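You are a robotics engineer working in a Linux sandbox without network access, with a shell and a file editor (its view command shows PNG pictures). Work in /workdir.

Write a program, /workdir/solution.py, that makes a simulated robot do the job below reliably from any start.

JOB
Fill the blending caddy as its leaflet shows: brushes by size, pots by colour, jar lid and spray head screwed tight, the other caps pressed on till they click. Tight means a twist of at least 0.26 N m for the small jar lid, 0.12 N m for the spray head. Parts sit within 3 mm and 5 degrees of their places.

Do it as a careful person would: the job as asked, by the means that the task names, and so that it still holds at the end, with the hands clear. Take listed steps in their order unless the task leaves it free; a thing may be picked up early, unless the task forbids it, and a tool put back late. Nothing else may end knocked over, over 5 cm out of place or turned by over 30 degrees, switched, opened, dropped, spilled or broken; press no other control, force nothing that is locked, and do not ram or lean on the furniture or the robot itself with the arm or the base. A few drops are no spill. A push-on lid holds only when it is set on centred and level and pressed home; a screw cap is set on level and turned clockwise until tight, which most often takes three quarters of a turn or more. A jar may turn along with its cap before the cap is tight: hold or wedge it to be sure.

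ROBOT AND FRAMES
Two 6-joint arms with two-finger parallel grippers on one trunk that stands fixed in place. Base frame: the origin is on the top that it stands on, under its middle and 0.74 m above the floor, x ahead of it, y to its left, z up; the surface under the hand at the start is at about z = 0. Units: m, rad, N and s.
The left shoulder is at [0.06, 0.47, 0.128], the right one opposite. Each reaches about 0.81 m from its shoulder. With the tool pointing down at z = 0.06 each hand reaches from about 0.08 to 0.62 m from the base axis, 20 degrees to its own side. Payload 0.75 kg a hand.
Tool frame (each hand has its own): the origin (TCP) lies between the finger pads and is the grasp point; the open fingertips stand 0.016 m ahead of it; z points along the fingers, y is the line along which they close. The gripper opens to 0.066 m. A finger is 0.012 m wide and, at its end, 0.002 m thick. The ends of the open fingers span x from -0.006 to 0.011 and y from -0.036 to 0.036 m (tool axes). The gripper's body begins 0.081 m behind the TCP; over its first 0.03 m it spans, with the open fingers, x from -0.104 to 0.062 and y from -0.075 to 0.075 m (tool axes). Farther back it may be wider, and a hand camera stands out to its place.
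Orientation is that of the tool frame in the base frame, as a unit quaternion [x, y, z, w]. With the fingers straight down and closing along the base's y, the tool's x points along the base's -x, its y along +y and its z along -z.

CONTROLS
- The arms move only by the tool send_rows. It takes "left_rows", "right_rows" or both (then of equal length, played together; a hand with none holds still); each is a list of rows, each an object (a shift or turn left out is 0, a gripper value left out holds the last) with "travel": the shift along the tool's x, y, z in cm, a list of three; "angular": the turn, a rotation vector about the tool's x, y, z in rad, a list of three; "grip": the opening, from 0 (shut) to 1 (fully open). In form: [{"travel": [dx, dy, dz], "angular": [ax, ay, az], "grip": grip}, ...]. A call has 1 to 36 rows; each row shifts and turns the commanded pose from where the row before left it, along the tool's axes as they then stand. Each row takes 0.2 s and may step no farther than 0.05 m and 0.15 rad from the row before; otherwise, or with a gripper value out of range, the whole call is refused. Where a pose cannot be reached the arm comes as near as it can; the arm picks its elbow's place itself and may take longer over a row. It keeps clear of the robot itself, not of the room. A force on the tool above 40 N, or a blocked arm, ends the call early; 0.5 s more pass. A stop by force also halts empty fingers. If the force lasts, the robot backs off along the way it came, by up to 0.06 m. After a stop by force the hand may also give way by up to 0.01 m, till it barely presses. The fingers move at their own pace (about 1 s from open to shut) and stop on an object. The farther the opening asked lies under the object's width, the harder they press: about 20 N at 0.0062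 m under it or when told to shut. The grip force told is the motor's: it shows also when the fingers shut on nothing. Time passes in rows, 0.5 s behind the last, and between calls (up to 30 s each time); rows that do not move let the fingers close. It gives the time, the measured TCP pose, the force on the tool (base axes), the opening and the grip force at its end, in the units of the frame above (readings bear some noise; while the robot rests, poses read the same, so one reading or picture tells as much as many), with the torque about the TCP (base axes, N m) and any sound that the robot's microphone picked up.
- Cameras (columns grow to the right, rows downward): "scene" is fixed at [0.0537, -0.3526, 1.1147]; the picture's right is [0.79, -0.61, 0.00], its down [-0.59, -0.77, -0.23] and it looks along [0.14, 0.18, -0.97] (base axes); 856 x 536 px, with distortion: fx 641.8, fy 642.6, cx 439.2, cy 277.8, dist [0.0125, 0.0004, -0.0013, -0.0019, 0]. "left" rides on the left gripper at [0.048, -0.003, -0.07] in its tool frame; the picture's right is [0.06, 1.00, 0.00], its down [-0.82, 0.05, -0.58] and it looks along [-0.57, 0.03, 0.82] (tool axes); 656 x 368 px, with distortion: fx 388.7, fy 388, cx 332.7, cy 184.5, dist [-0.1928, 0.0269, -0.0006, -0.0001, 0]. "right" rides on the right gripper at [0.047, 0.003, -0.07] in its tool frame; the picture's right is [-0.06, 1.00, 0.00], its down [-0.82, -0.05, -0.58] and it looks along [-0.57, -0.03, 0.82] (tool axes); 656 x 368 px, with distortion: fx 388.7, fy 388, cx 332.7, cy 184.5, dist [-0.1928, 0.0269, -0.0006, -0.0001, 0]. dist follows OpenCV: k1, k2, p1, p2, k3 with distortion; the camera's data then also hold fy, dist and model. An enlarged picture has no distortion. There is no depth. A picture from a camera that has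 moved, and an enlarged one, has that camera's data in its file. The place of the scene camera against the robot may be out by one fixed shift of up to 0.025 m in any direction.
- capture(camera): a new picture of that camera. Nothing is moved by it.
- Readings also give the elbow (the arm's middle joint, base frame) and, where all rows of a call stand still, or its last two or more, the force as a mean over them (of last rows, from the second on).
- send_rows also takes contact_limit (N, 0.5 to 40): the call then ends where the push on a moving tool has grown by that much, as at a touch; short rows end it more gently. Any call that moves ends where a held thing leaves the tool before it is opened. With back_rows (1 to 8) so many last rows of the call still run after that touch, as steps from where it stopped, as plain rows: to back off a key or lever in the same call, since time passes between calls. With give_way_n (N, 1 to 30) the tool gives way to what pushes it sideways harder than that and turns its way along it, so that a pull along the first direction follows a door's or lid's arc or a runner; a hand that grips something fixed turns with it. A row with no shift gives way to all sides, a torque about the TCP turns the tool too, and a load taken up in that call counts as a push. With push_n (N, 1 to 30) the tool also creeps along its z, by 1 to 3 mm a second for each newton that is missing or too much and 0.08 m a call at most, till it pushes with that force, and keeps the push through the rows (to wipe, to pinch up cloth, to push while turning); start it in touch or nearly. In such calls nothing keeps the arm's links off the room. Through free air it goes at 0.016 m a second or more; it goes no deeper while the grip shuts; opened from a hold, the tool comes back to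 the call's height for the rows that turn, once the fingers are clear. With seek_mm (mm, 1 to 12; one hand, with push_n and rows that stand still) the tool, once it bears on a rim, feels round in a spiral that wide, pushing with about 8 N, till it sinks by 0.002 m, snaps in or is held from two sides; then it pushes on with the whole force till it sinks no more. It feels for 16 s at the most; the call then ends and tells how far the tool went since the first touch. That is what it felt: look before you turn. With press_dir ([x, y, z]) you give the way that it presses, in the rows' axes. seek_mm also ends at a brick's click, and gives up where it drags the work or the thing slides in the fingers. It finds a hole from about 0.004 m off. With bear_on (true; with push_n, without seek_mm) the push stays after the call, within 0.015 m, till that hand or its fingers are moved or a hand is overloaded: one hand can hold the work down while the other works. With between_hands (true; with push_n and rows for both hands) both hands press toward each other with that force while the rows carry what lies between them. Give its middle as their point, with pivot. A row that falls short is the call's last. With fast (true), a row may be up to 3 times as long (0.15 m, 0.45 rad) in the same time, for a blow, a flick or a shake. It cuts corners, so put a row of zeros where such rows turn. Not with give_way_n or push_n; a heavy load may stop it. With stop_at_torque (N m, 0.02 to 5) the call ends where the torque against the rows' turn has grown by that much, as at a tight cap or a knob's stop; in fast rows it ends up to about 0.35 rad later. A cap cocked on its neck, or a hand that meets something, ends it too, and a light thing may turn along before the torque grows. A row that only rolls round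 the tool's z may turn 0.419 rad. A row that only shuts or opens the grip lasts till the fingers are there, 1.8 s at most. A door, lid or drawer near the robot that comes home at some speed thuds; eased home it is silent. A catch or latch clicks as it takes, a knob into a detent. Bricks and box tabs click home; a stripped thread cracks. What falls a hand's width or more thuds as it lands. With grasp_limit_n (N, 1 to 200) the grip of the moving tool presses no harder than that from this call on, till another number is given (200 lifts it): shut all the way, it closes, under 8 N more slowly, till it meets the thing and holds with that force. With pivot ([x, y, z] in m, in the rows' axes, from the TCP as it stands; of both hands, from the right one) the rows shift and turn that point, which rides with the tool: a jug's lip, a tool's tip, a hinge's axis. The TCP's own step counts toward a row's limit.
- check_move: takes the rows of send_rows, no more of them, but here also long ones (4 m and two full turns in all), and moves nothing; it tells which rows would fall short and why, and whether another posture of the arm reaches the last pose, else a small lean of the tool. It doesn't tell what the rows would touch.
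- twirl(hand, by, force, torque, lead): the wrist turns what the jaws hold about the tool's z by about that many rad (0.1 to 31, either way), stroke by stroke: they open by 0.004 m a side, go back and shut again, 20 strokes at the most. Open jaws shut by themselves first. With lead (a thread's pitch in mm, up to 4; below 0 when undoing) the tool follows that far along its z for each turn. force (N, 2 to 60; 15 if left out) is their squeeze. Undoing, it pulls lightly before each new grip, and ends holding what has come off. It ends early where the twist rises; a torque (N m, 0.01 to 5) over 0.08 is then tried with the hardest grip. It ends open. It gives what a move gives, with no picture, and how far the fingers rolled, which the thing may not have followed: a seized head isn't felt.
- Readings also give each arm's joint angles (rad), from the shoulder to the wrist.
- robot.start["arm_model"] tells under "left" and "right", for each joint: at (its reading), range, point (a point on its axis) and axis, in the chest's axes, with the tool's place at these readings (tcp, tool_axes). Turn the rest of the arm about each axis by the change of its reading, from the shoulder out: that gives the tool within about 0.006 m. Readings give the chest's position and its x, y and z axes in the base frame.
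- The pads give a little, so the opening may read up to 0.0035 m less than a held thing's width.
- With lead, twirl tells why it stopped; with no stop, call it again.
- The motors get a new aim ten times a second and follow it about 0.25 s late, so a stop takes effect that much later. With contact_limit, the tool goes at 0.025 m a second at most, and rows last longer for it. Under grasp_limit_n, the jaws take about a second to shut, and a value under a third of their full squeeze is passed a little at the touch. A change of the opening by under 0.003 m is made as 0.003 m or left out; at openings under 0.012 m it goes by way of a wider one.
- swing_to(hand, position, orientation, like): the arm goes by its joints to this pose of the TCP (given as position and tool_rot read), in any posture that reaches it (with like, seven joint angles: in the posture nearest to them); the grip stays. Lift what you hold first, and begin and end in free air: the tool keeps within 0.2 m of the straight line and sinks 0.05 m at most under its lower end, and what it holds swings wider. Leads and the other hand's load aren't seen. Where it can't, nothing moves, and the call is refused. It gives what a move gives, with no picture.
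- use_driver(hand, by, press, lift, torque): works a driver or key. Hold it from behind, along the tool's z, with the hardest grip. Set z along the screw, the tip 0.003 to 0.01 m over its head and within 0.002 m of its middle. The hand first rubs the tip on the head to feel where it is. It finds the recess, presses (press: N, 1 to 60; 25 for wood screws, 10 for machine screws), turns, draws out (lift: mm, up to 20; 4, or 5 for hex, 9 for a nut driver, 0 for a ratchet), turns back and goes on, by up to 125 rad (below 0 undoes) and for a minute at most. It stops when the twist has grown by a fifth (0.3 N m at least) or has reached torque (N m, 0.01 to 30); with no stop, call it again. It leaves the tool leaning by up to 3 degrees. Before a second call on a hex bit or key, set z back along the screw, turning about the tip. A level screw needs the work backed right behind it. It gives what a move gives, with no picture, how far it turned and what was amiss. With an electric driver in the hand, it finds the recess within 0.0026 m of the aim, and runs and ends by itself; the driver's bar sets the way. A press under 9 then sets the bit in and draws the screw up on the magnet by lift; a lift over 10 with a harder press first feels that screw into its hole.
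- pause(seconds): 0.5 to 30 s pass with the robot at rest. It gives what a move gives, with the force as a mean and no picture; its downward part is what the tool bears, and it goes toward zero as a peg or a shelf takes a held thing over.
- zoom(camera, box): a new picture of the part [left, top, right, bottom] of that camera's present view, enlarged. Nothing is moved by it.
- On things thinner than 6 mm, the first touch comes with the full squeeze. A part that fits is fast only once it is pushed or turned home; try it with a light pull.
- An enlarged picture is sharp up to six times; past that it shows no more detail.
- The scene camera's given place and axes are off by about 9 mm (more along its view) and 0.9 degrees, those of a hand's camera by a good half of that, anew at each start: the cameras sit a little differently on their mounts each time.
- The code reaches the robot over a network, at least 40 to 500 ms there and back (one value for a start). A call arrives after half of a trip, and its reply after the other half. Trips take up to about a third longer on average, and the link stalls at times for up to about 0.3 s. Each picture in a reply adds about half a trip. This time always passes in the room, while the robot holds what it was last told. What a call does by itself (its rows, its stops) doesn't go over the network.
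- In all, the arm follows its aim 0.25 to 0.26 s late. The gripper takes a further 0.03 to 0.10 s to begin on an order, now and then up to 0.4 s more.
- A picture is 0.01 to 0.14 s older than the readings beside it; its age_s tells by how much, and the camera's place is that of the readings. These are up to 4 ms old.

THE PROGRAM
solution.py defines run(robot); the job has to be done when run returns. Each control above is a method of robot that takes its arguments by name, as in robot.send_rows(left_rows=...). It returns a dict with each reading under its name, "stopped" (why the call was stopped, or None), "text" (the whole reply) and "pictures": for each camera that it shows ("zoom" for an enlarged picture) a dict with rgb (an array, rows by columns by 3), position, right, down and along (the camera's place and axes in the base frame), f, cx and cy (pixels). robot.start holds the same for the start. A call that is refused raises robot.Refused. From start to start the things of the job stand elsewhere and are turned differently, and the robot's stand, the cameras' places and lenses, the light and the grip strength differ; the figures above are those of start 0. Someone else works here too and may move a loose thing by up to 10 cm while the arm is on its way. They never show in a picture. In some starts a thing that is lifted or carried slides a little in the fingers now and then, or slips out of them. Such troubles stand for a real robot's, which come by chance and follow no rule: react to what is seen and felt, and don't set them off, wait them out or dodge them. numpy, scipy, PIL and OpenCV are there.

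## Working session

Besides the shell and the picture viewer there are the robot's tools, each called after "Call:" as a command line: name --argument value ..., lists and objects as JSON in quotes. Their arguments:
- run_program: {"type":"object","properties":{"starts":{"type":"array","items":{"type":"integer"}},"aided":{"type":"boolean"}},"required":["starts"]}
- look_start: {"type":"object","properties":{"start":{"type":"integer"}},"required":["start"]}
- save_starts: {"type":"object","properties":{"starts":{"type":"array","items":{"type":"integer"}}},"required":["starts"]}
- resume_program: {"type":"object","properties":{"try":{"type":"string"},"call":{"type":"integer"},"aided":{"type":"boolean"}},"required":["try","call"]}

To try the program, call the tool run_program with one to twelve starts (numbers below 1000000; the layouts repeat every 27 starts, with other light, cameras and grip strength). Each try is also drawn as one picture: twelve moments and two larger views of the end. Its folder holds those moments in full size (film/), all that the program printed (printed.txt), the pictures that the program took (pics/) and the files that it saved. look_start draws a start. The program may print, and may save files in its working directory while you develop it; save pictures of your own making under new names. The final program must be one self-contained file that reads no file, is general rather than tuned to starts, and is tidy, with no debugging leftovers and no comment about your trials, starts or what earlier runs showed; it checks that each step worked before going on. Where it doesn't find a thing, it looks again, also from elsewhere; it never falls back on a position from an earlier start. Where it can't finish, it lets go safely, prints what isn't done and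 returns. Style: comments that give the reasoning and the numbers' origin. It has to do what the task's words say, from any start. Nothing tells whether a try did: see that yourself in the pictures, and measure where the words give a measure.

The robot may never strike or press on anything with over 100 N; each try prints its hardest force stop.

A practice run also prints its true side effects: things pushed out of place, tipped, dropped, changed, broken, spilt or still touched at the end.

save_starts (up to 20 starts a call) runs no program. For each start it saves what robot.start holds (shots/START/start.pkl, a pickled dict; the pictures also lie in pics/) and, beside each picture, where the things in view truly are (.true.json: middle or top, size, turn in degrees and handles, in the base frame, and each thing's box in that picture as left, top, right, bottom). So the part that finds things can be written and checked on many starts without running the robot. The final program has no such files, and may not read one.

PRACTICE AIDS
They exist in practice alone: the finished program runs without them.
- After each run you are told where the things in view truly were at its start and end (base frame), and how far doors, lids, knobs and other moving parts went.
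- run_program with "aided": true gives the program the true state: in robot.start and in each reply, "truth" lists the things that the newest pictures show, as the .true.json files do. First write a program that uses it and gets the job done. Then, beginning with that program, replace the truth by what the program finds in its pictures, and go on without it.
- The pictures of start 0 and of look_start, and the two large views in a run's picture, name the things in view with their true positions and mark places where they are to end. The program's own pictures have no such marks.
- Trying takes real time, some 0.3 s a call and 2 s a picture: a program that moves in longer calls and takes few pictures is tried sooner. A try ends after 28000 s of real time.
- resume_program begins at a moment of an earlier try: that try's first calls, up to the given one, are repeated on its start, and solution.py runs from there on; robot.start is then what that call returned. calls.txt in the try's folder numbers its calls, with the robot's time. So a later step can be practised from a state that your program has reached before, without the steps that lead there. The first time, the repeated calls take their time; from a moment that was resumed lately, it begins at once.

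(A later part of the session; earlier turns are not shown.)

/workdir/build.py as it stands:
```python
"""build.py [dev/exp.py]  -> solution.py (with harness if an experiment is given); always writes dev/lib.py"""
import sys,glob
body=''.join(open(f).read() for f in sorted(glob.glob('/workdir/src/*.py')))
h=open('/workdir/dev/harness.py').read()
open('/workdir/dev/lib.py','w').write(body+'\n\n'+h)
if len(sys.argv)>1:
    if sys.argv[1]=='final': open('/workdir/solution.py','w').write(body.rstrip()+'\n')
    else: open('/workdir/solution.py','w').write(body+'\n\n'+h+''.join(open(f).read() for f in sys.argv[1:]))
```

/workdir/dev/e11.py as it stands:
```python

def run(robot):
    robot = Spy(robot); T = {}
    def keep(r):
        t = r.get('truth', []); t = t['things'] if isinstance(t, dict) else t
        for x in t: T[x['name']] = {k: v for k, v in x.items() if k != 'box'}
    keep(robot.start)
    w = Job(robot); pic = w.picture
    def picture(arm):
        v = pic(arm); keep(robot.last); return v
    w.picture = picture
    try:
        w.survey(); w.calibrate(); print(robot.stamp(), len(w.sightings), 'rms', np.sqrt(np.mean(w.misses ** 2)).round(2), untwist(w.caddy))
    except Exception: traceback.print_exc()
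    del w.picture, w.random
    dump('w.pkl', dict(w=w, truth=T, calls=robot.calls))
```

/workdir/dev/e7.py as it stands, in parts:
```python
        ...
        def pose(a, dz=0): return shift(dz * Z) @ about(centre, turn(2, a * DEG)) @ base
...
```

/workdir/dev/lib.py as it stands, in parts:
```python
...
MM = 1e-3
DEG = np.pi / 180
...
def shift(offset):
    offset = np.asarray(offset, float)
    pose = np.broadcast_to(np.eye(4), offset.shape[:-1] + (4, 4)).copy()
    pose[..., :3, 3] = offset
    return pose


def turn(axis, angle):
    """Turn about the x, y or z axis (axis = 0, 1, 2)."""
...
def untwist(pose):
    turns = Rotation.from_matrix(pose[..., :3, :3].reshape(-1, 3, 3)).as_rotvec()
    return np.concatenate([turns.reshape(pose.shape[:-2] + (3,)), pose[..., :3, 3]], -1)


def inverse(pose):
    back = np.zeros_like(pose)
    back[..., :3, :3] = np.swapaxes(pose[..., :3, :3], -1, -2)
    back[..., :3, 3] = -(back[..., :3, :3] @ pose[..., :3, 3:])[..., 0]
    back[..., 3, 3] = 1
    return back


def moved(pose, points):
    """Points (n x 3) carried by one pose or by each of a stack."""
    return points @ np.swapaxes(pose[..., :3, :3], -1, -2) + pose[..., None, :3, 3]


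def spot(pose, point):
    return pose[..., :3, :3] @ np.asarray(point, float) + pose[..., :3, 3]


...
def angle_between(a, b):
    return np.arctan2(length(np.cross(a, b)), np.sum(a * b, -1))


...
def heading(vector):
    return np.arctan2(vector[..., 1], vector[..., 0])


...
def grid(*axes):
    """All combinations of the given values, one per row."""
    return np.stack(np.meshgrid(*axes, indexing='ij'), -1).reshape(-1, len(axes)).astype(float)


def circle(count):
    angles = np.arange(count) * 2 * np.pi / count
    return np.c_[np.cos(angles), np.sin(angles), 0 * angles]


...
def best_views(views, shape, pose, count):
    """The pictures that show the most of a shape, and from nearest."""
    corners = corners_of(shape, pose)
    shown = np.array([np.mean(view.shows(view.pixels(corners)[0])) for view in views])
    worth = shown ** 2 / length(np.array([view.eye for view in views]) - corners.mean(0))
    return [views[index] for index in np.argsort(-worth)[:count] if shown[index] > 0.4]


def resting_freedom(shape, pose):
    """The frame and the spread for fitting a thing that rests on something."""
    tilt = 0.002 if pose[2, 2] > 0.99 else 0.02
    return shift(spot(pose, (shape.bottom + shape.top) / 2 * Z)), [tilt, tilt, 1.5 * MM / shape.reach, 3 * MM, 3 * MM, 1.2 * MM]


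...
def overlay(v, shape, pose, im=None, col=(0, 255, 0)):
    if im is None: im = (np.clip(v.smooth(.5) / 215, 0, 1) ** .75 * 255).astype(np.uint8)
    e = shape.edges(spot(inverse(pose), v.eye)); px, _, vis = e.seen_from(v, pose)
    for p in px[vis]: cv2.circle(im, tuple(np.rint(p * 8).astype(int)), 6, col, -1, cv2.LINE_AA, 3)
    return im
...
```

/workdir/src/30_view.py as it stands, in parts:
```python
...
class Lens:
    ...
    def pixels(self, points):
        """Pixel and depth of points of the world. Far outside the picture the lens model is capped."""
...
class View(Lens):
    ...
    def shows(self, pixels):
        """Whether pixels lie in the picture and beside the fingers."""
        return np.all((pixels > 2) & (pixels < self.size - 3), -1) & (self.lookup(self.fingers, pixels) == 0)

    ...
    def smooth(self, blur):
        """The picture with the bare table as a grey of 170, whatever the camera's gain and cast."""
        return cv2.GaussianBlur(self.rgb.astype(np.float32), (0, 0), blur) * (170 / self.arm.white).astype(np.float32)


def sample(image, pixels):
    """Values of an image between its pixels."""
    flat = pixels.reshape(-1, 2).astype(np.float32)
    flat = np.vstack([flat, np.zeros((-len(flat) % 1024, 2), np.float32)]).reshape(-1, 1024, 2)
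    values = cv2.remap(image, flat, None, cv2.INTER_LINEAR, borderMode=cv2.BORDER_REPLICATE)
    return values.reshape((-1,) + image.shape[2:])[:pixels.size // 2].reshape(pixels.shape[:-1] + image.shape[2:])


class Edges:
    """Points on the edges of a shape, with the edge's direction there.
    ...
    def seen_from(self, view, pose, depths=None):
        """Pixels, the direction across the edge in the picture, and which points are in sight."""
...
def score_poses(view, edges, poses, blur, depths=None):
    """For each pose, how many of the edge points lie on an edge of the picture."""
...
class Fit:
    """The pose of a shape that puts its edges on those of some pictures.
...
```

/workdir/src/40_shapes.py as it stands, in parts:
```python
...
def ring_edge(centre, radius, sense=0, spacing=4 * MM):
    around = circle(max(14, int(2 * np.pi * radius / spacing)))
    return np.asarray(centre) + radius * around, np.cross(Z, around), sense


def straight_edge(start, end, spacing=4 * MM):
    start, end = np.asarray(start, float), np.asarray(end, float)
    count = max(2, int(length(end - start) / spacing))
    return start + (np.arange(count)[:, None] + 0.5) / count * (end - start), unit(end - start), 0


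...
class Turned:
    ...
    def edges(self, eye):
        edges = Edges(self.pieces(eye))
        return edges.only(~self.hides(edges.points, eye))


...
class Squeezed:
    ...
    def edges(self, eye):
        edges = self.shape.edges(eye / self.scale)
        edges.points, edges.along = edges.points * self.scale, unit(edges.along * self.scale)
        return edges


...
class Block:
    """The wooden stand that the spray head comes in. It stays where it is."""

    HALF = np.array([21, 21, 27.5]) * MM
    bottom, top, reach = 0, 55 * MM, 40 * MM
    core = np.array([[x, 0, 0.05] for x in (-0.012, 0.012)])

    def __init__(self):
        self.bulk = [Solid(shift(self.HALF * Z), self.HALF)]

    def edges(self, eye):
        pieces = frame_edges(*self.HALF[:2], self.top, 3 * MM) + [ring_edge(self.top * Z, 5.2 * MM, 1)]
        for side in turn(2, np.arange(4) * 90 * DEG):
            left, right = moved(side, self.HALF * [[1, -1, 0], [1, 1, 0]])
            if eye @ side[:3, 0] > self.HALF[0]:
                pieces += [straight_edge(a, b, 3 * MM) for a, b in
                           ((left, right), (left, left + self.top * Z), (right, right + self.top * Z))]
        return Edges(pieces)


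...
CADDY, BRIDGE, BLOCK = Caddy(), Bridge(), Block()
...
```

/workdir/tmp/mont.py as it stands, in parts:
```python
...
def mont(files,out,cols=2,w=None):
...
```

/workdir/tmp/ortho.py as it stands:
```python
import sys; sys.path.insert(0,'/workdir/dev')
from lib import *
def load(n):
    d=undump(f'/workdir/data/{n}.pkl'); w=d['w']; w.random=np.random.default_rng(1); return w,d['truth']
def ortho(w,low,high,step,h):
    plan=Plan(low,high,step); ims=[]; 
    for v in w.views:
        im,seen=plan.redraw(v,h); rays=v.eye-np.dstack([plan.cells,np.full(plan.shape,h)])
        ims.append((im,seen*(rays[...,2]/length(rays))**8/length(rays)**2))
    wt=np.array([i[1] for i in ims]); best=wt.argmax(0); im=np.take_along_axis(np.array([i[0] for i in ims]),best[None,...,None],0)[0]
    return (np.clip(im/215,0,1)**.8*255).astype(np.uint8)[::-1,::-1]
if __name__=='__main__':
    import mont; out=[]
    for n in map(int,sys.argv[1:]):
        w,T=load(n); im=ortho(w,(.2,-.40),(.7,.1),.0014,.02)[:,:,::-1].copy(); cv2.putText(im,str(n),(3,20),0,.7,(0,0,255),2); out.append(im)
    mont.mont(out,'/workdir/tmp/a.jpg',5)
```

```bash
cd /workdir; cat dev/harness.py dev/e6.py; cat tmp/mont.py
```

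```text
# ---- development harness (not part of the final program) ----
import pickle, time, traceback, os, zlib
np.set_printoptions(precision=4, suppress=True, linewidth=180)


class Spy:
    def __init__(self, robot, calls=0):
        self.robot, self.calls, self.start, self.Refused = robot, calls, robot.start, robot.Refused
        self.t0, self.spent, self.now, self.last, self.pics = time.time(), 0, 0, robot.start, 0

    def __getattr__(self, name):
        def call(**kw):
            self.calls += 1
            t = time.time()
            r = getattr(self.robot, name)(**kw)
            self.spent += time.time() - t
            self.now = r.get('time', self.now); self.last = r
            self.pics += name in ('capture', 'zoom')
            return r
        return call

    def stamp(self):
        return f'[c{self.calls} p{self.pics} sim {self.now:.0f} real {time.time() - self.t0:.0f} wait {self.spent:.0f}]'


SHAPES = {**BRUSHES, 'cjar': CAPPED[JAR_LID], 'cbottle': CAPPED[SPRAY_HEAD]}
LOGN = [0]; FITS = []
def overlay(v, shape, pose, im=None, col=(0, 255, 0)):
    if im is None: im = (np.clip(v.smooth(.5) / 215, 0, 1) ** .75 * 255).astype(np.uint8)
    e = shape.edges(spot(inverse(pose), v.eye)); px, _, vis = e.seen_from(v, pose)
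    for p in px[vis]: cv2.circle(im, tuple(np.rint(p * 8).astype(int)), 6, col, -1, cv2.LINE_AA, 3)
    return im
def _log(self, tag, part, fit, before):
    shape = getattr(part, 'shape', part); name = getattr(part, 'name', '')
    d = fit.pose @ inverse(before); c = (fit.pose - before)[:3, 3] * 1e3
    print(f'  [{LOGN[0]}] {tag} {name}: {fit.count:.0f}/{len(fit.hits)} moved {c.round(1)} turned {(untwist(d)[:3] / DEG).round(1)}')
    for k, v in enumerate(fit.views):
        im = overlay(v, shape, fit.pose, overlay(v, shape, before, col=(255, 0, 0)))
        cv2.imwrite(f'log{LOGN[0]:03d}_{k}_{tag.split()[0]}.jpg', im[:, :, ::-1])
    FITS.append(dict(n=LOGN[0], tag=tag, name=name, views=fit.views, pose=fit.pose, before=before))
    LOGN[0] += 1
Workplace.log = _log
_fit_init = Fit.__init__
def _fit(self, views, *a, **k):
    _fit_init(self, views, *a, **k); self.views = views
Fit.__init__ = _fit


def freeze(o, memo=None):
    """Plain-data copy of the program's objects."""
    memo = {} if memo is None else memo
    if id(o) in memo: return memo[id(o)][0]
    if isinstance(o, Spy): return {'__class': 'robot'}
    if type(o).__module__ == Spy.__module__:
        for k, v in list(globals().items()) + [(('SHAPES', k), v) for k, v in globals().get('SHAPES', {}).items()]:
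            if v is o: return {'__class': 'global', 'name': k}
        d = {'__class': type(o).__name__}; memo[id(o)] = d, o
        for k, v in vars(o).items():
            if k == 'fingers': continue
            d[k] = {'__class': 'png', 'data': cv2.imencode('.png', v)[1].tobytes()} if k == 'rgb' else freeze(v, memo)
        return d
    if isinstance(o, dict): return {k: freeze(v, memo) for k, v in o.items()}
    if isinstance(o, (list, tuple)): return type(o)(freeze(v, memo) for v in o)
    return o


def thaw(d, robot=None, memo=None, top=True):
    memo = {} if memo is None else memo
    def go(d):
        if id(d) in memo: return memo[id(d)]
        if isinstance(d, dict) and '__class' in d:
            c = d['__class']
            if c == 'robot': return robot
            if c == 'png': return cv2.imdecode(np.frombuffer(d['data'], np.uint8), 1)
            if c == 'global': return SHAPES[d['name'][1]] if isinstance(d['name'], tuple) else globals()[d['name']]
            o = object.__new__(globals()[c if c not in ('Workplace', 'Hands') else 'Job' if 'Job' in globals() else 'Hands']); memo[id(d)] = o
            for k, v in d.items():
                if k not in ('__class', 'eye'): setattr(o, k, go(v))
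            return o
        if isinstance(d, dict): return {k: go(v) for k, v in d.items()}
        if isinstance(d, (list, tuple)): return type(d)(go(v) for v in d)
        return d
    o = go(d)
    for v in memo.values():
        if isinstance(v, View):
            pose = v.pose
            if not getattr(v, 'keep', False): v.place()
    return o


def dump(name, o):
    pickle.dump(freeze(o), open(name, 'wb'))


def undump(name, robot=None):
    return thaw(pickle.load(open(name, 'rb')), robot)




def view_from(path, arm, opening=.066):
    import json
    j = json.load(open(path[:-4] + '.json')); j['rgb'] = cv2.imread(path)[:, :, ::-1]
    keep = arm.readings, arm.opening
    arm.readings = solve_angles(inverse(arm.shoulder) @ stated_camera(j) @ inverse(arm.stated_mount)); arm.opening = opening
    v = View(j, arm); arm.readings, arm.opening = keep
    return v
def extra(arm): return [l for l in arm.text.split('\n') if not l.startswith(('left', 'right', 'chest', 'time'))]

def check(w, arm, part):
    v = w.picture(arm); w.sight_caddy(arm, v)
    f = Fit([v], part.shape, part.pose, [.03, .03, .05, .002, .002, .002], (10, 6, 3, 2), blockers=[s.corners for s in w.things(part)])
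    w.log('check', part, f, part.pose); print('   vs seat', untwist(inverse(w.seat_of(part)) @ f.pose) * np.r_[[1 / DEG] * 3, [1e3] * 3])

def save(w, robot):
    dump(f'w{robot.calls}.pkl', w); dump('fits.pkl', FITS); print('SAVED', robot.stamp())

def simple(w, robot, name):
    part = w.parts[name]; arm = w.fetch(part); tool = w.insert(arm)
    if 'lid' in name or 'cap' in name: print('CLICK', w.press(arm, tool))
    w.release(arm); part.seated = True; part.pose = w.seat_of(part); check(w, arm, part); save(w, robot)

def resume(robot, file, dz=0):
    w = undump(file, robot); new = leaflet_parts()
    for n, p in w.parts.items():
        p.seat, p.gates, p.tight, p.rest = new[n].seat, new[n].gates, new[n].tight, new[n].rest
        if p.seated and dz: p.pose = w.seat_of(p)
    for a in w.arms: a.errors[19] += dz; a.calibrate(a.errors)
    return w

def truth(robot, arm, *keys):
    r = robot.capture(camera=arm.name); t = r.get('truth', []); t = t['things'] if isinstance(t, dict) else t
    return [{k: v for k, v in x.items() if k not in ('box', 'size')} for x in t if any(k in x['name'] for k in keys)]

import sys,cv2,numpy as np
def mont(files,out,cols=2,w=None):
    ims=[cv2.imread(f) if isinstance(f,str) else f for f in files]
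    if w: ims=[cv2.resize(i,(w,int(i.shape[0]*w/i.shape[1])),interpolation=cv2.INTER_AREA if w<i.shape[1] else cv2.INTER_CUBIC) for i in ims]
    H=max(i.shape[0] for i in ims);W=max(i.shape[1] for i in ims)
    rows=(len(ims)+cols-1)//cols
    a=np.zeros((rows*H,cols*W,3),np.uint8)
    for k,i in enumerate(ims):
        i=i.copy()
        if isinstance(files[k],str): cv2.putText(i,files[k].split('/')[-1][:-4],(3,14),0,0.5,(0,255,255),1)
        a[k//cols*H:k//cols*H+i.shape[0],k%cols*W:k%cols*W+i.shape[1]]=i
    cv2.imwrite(out,a)
if __name__=='__main__':
    mont(sys.argv[4:],sys.argv[1],int(sys.argv[2]),int(sys.argv[3]) or None)
```

```bash
cd /workdir/tmp; cat > t7.py <<'E'
from ortho import *
import mont
res={**pickle.load(open('r1.pkl','rb')),**pickle.load(open('r2.pkl','rb'))}
out=[]
for n in (0,2,6,8):
    w,T=load(n); r=max([r for r in res[n] if r['kind']=='block'],key=lambda r:r['vote']); p=r['pose']
    print(n,r['vote'],r['share'],untwist(p))
    for v in best_views(w.views,BLOCK,p,3):
        im=(np.clip(v.smooth(.5)/215,0,1)**.75*255).astype(np.uint8); c=v.pixels(spot(p,.03*Z))[0]
        K=4; A=np.array([[K,0,200-K*c[0]],[0,K,200-K*c[1]]]); im=cv2.warpAffine(im,A,(400,400),flags=cv2.INTER_CUBIC)
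        e=BLOCK.edges(spot(inverse(p),v.eye)); px,_,vis=e.seen_from(v,p)
        for q in px[vis]: cv2.circle(im,tuple(np.rint(A@np.r_[q,1]).astype(int)),1,(0,255,0),-1)
        out.append(im[:,:,::-1])
mont.mont(out,'a.jpg',4)
E
OMP_NUM_THREADS=1 python3 t7.py
```

```text
0 0.21141017973423004 0.514056561341887 [-0.0002 -0.0015  0.0002  0.5528 -0.529   0.0016]
2 0.18956097960472107 0.45715186880034203 [-0.0001 -0.0006  1.5696  0.4569 -0.0389  0.0004]
6 0.1949421763420105 0.4389170463105827 [ 0.0004 -0.0003  0.005   0.4366 -0.0583  0.0003]
8 0.2181103676557541 0.287075241077254 [ 0.0001 -0.      0.1227  0.5717  0.3175 -0.002 ]
```

View /workdir/tmp/a.jpg

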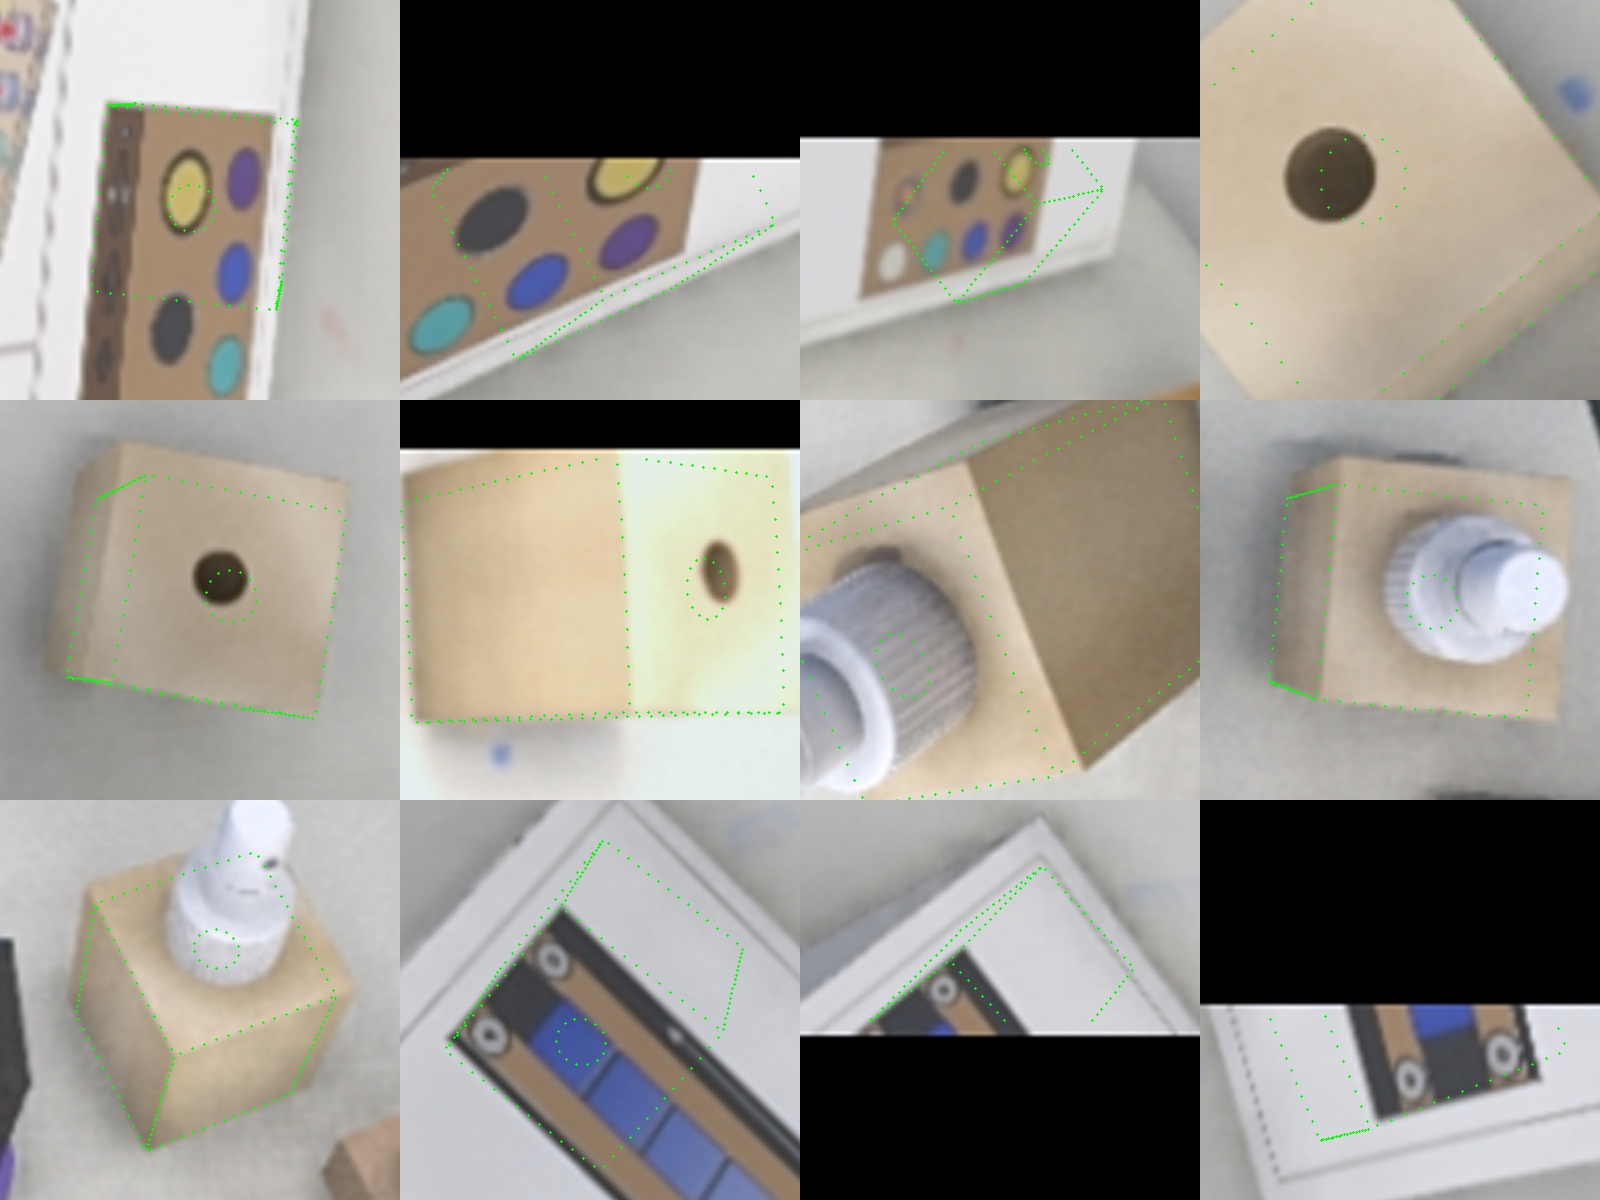

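```bash
cd /workdir/tmp; cat > t7.py <<'E'
from ortho import *
res={**pickle.load(open('r1.pkl','rb')),**pickle.load(open('r2.pkl','rb'))}
for n in (2,6):
    w,T=load(n); r=max([r for r in res[n] if r['kind']=='block'],key=lambda r:r['vote']); p=r['pose']
    vs=best_views(w.views,BLOCK,p,7); fr,sp=resting_freedom(BLOCK,p)
    for h in (23,24,24.5,25,25.5):
        row=[]
        for top in (53,54,55,56,57,58):
            b=Block(); b.HALF=np.array([h,h,top/2])*MM; b.top=top*MM
            f=Fit(vs,b,p,sp,(20,12,7,4,3,2),frame=fr); row.append((round(f.share,2),round(f.pose[2,3]*1e3,1)))
        print(n,h,' '.join(f'{a:.2f}({b:+.1f})' for a,b in row))
E
OMP_NUM_THREADS=1 python3 t7.py
```

```text
2 23 0.52(+2.3) 0.55(+1.1) 0.58(+0.7) 0.60(+0.1) 0.59(-0.6) 0.59(-1.8)
2 24 0.79(+1.9) 0.81(+1.0) 0.81(+0.1) 0.80(-0.7) 0.78(-1.7) 0.77(-2.7)
2 24.5 0.72(+1.6) 0.72(+0.8) 0.71(-0.0) 0.70(-0.8) 0.68(-1.9) 0.66(-3.0)
2 25 0.56(+1.2) 0.55(+0.6) 0.54(-0.1) 0.51(-0.9) 0.49(-1.9) 0.48(-2.9)
2 25.5 0.50(+0.9) 0.49(+1.0) 0.48(-0.0) 0.47(-0.8) 0.44(-1.7) 0.43(-2.8)
6 23 0.59(+0.5) 0.62(-0.0) 0.62(-0.8) 0.61(-1.1) 0.60(-1.4) 0.59(-1.9)
6 24 0.77(+2.0) 0.79(+1.0) 0.79(+0.4) 0.78(-0.3) 0.77(-1.4) 0.72(-2.4)
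6 24.5 0.70(+1.5) 0.71(+1.3) 0.71(+1.0) 0.70(+0.3) 0.66(-0.5) 0.64(-1.7)
6 25 0.61(+1.1) 0.61(+0.6) 0.61(+0.2) 0.59(+0.0) 0.57(-0.2) 0.55(-0.7)
6 25.5 0.53(+0.8) 0.54(+0.6) 0.53(+0.3) 0.52(-0.4) 0.52(-1.2) 0.45(+0.4)
```

```bash
cd /workdir; python3 - <<'E'
import re
p='src/40_shapes.py'; s=open(p).read()
s=s.replace("HALF = np.array([21, 21, 27.5]) * MM\n    bottom, top, reach = 0, 55 * MM, 40 * MM\n    core = np.array([[x, 0, 0.05] for x in (-0.012, 0.012)])",
"HALF = np.array([24.1, 24.1, 27.5]) * MM\n    bottom, top, reach = 0, 55 * MM, 40 * MM")
s=s.replace("ring_edge(self.top * Z, 5.2 * MM, 1)","ring_edge(self.top * Z, 4.8 * MM, 1)")
open(p,'w').write(s)
E
python3 build.py dev/e11.py; cd tmp; cat > t7.py <<'E'
from ortho import *
import mont
out=[]
for n in (0,8,13,23):
    w,T=load(n)
    # leaning plane, fused over the views
    best=None
    def draw(x0,step=.002):
        P=shift([x0,0,0])@turn(1,38*DEG); zs=np.arange(.32,-.03,-step); ys=np.arange(.7,-.8,-step)
        pts=moved(P,np.array([[0,y,z] for z in zs for y in ys])); tot=0; wt=1e-6
        for v in w.views:
            px,d=v.pixels(pts); ok=(v.shows(px)&(d>.02))*(((v.eye-pts)@P[:3,0])<0)/np.maximum(d,.1)**4
            tot=tot+sample(v.smooth(.5),px)*ok[:,None]; wt=wt+ok[:,None]
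        return (tot/wt).reshape(len(zs),len(ys),3)
    x=max(np.arange(.46,.58,.01),key=lambda x:np.minimum(abs(cv2.Laplacian(draw(x,.004)[:,200:].mean(2).astype(np.float32),-1)),20).mean())
    im=(np.clip(draw(x,.001)/235,0,1)*255).astype(np.uint8)[:,:,::-1].copy(); cv2.putText(im,f'{n} {x:.2f}',(3,20),0,.7,(0,0,255),2); out.append(im)
mont.mont(out,'a.jpg',1)
E
time OMP_NUM_THREADS=1 python3 t7.py
```

```text
real	0m18.352s
user	0m18.241s
sys	0m0.444s
```

View /workdir/tmp/a.jpg

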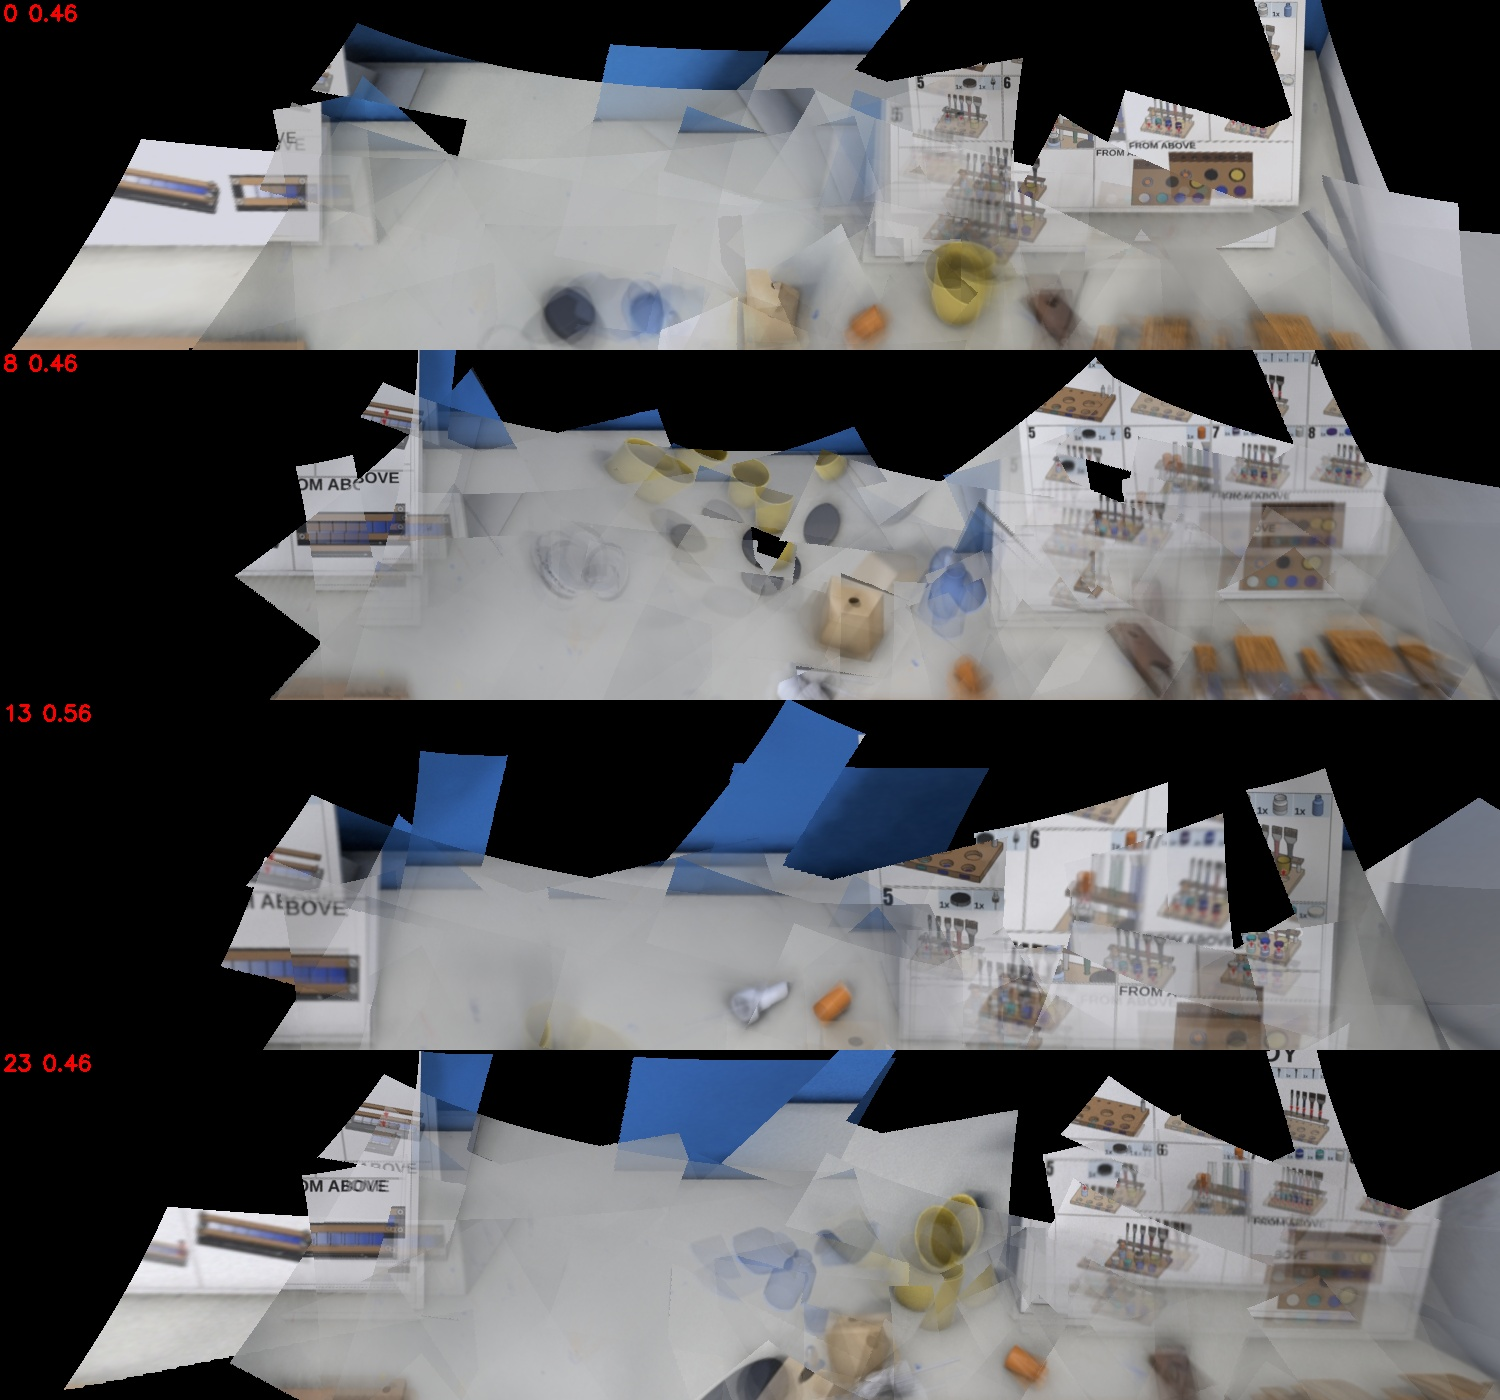

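```bash
cd /workdir/tmp; cat > t7.py <<'E'
from ortho import *
import mont
class Sheet:
    def __init__(s,W=.42,H=.3):
        c=np.array([[0,W/2,H],[0,W/2,0],[0,-W/2,0],[0,-W/2,H]])
        s.foot=Edges([straight_edge(c[1],c[2],.01)]); s.all=Edges([straight_edge(a,b,.008) for a,b in zip(c,c[1:])]); s.bottom,s.top=0,H
    def edges(s,eye): return s.all
S=Sheet(); out=[]
for n in map(int,sys.argv[1:]):
    w,T=load(n); t=time.time()
    for ymid,yr in ((-.43,.13),(.55,.12)):
        pts=np.array([[.53,ymid+d,0] for d in np.linspace(-.3,.3,13)])
        vs=sorted(w.views,key=lambda v:-v.shows(v.pixels(pts)[0]).sum())[:8]
        x,yaw=grid(np.arange(.44,.64,.003),np.arange(-10,10.1,1)).T
        P=shift(np.c_[x,0*x+ymid,0*x])@turn(2,yaw*DEG)@turn(1,38*DEG)
        sc=sum(score_poses(v,S.foot,P,2.5) for v in vs); p=P[sc.argmax()]
        y,lean=grid(np.arange(-yr,yr,.003),np.arange(-6,6.1,2)).T
        P=p@shift(np.c_[0*y,y,0*y])@turn(1,lean*DEG); s2=sum(score_poses(v,S.all,P,2.5) for v in vs); p=P[s2.argmax()]
        f=Fit(vs,S,p,[.002,.05,.02,.004,.004,.002],(7,4,3,2)); q=f.pose
        print(n,f'{sc.max():.0f} {s2.max():.0f} share {f.share:.2f} {f.count:.0f}',(q[:3,3]*1e3).round(),'yaw',round((heading(q[:3,1])-np.pi/2)/DEG,1),'lean',round(angle_between(q[:3,2],Z)/DEG,1),round(time.time()-t))
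        if len(out)<16:
            for v in vs[:2]: out.append(overlay(v,S,q)[:,:,::-1])
mont.mont(out,'a.jpg',4,480)
E
time OMP_NUM_THREADS=1 python3 t7.py 0 8 13 23 1 2 3 4
```

```text
0 205 367 share 0.92 401 [ 532. -399.    4.] yaw -0.1 lean 29.3 0
0 44 106 share 0.96 115 [535. 591.   0.] yaw -0.5 lean 29.9 1
8 174 283 share 0.83 348 [ 530. -514.    4.] yaw 0.3 lean 29.6 0
8 22 145 share 0.98 158 [537. 489.   5.] yaw 0.0 lean 30.4 1
13 217 370 share 0.93 434 [ 521. -408.    7.] yaw -1.4 lean 30.4 0
13 24 62 share 0.47 44 [636. 524.  10.] yaw -2.8 lean 27.8 1
23 171 351 share 0.58 246 [ 516. -554.    1.] yaw -2.4 lean 29.5 0
23 52 197 share 0.98 221 [535. 488.   4.] yaw -0.3 lean 29.7 1
1 170 316 share 0.65 249 [ 541. -399.   -7.] yaw 0.7 lean 29.8 0
1 32 108 share 0.93 111 [528. 594.   2.] yaw 0.6 lean 28.8 1
2 147 270 share 0.59 211 [ 520. -359.   -5.] yaw 1.4 lean 26.0 0
2 13 26 share 0.23 13 [616. 628.   1.] yaw 4.7 lean 43.1 1
3 160 331 share 0.96 377 [ 474. -350.    5.] yaw -0.1 lean 29.6 0
3 25 62 share 0.18 18 [663. 432.   3.] yaw 9.5 lean 42.0 1
4 175 298 share 0.90 360 [ 516. -423.    6.] yaw -0.2 lean 29.8 0
4 25 52 share 0.12 15 [637. 562.   4.] yaw -4.4 lean 36.0 1
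real	0m6.386s
user	0m6.133s
sys	0m0.252s
```

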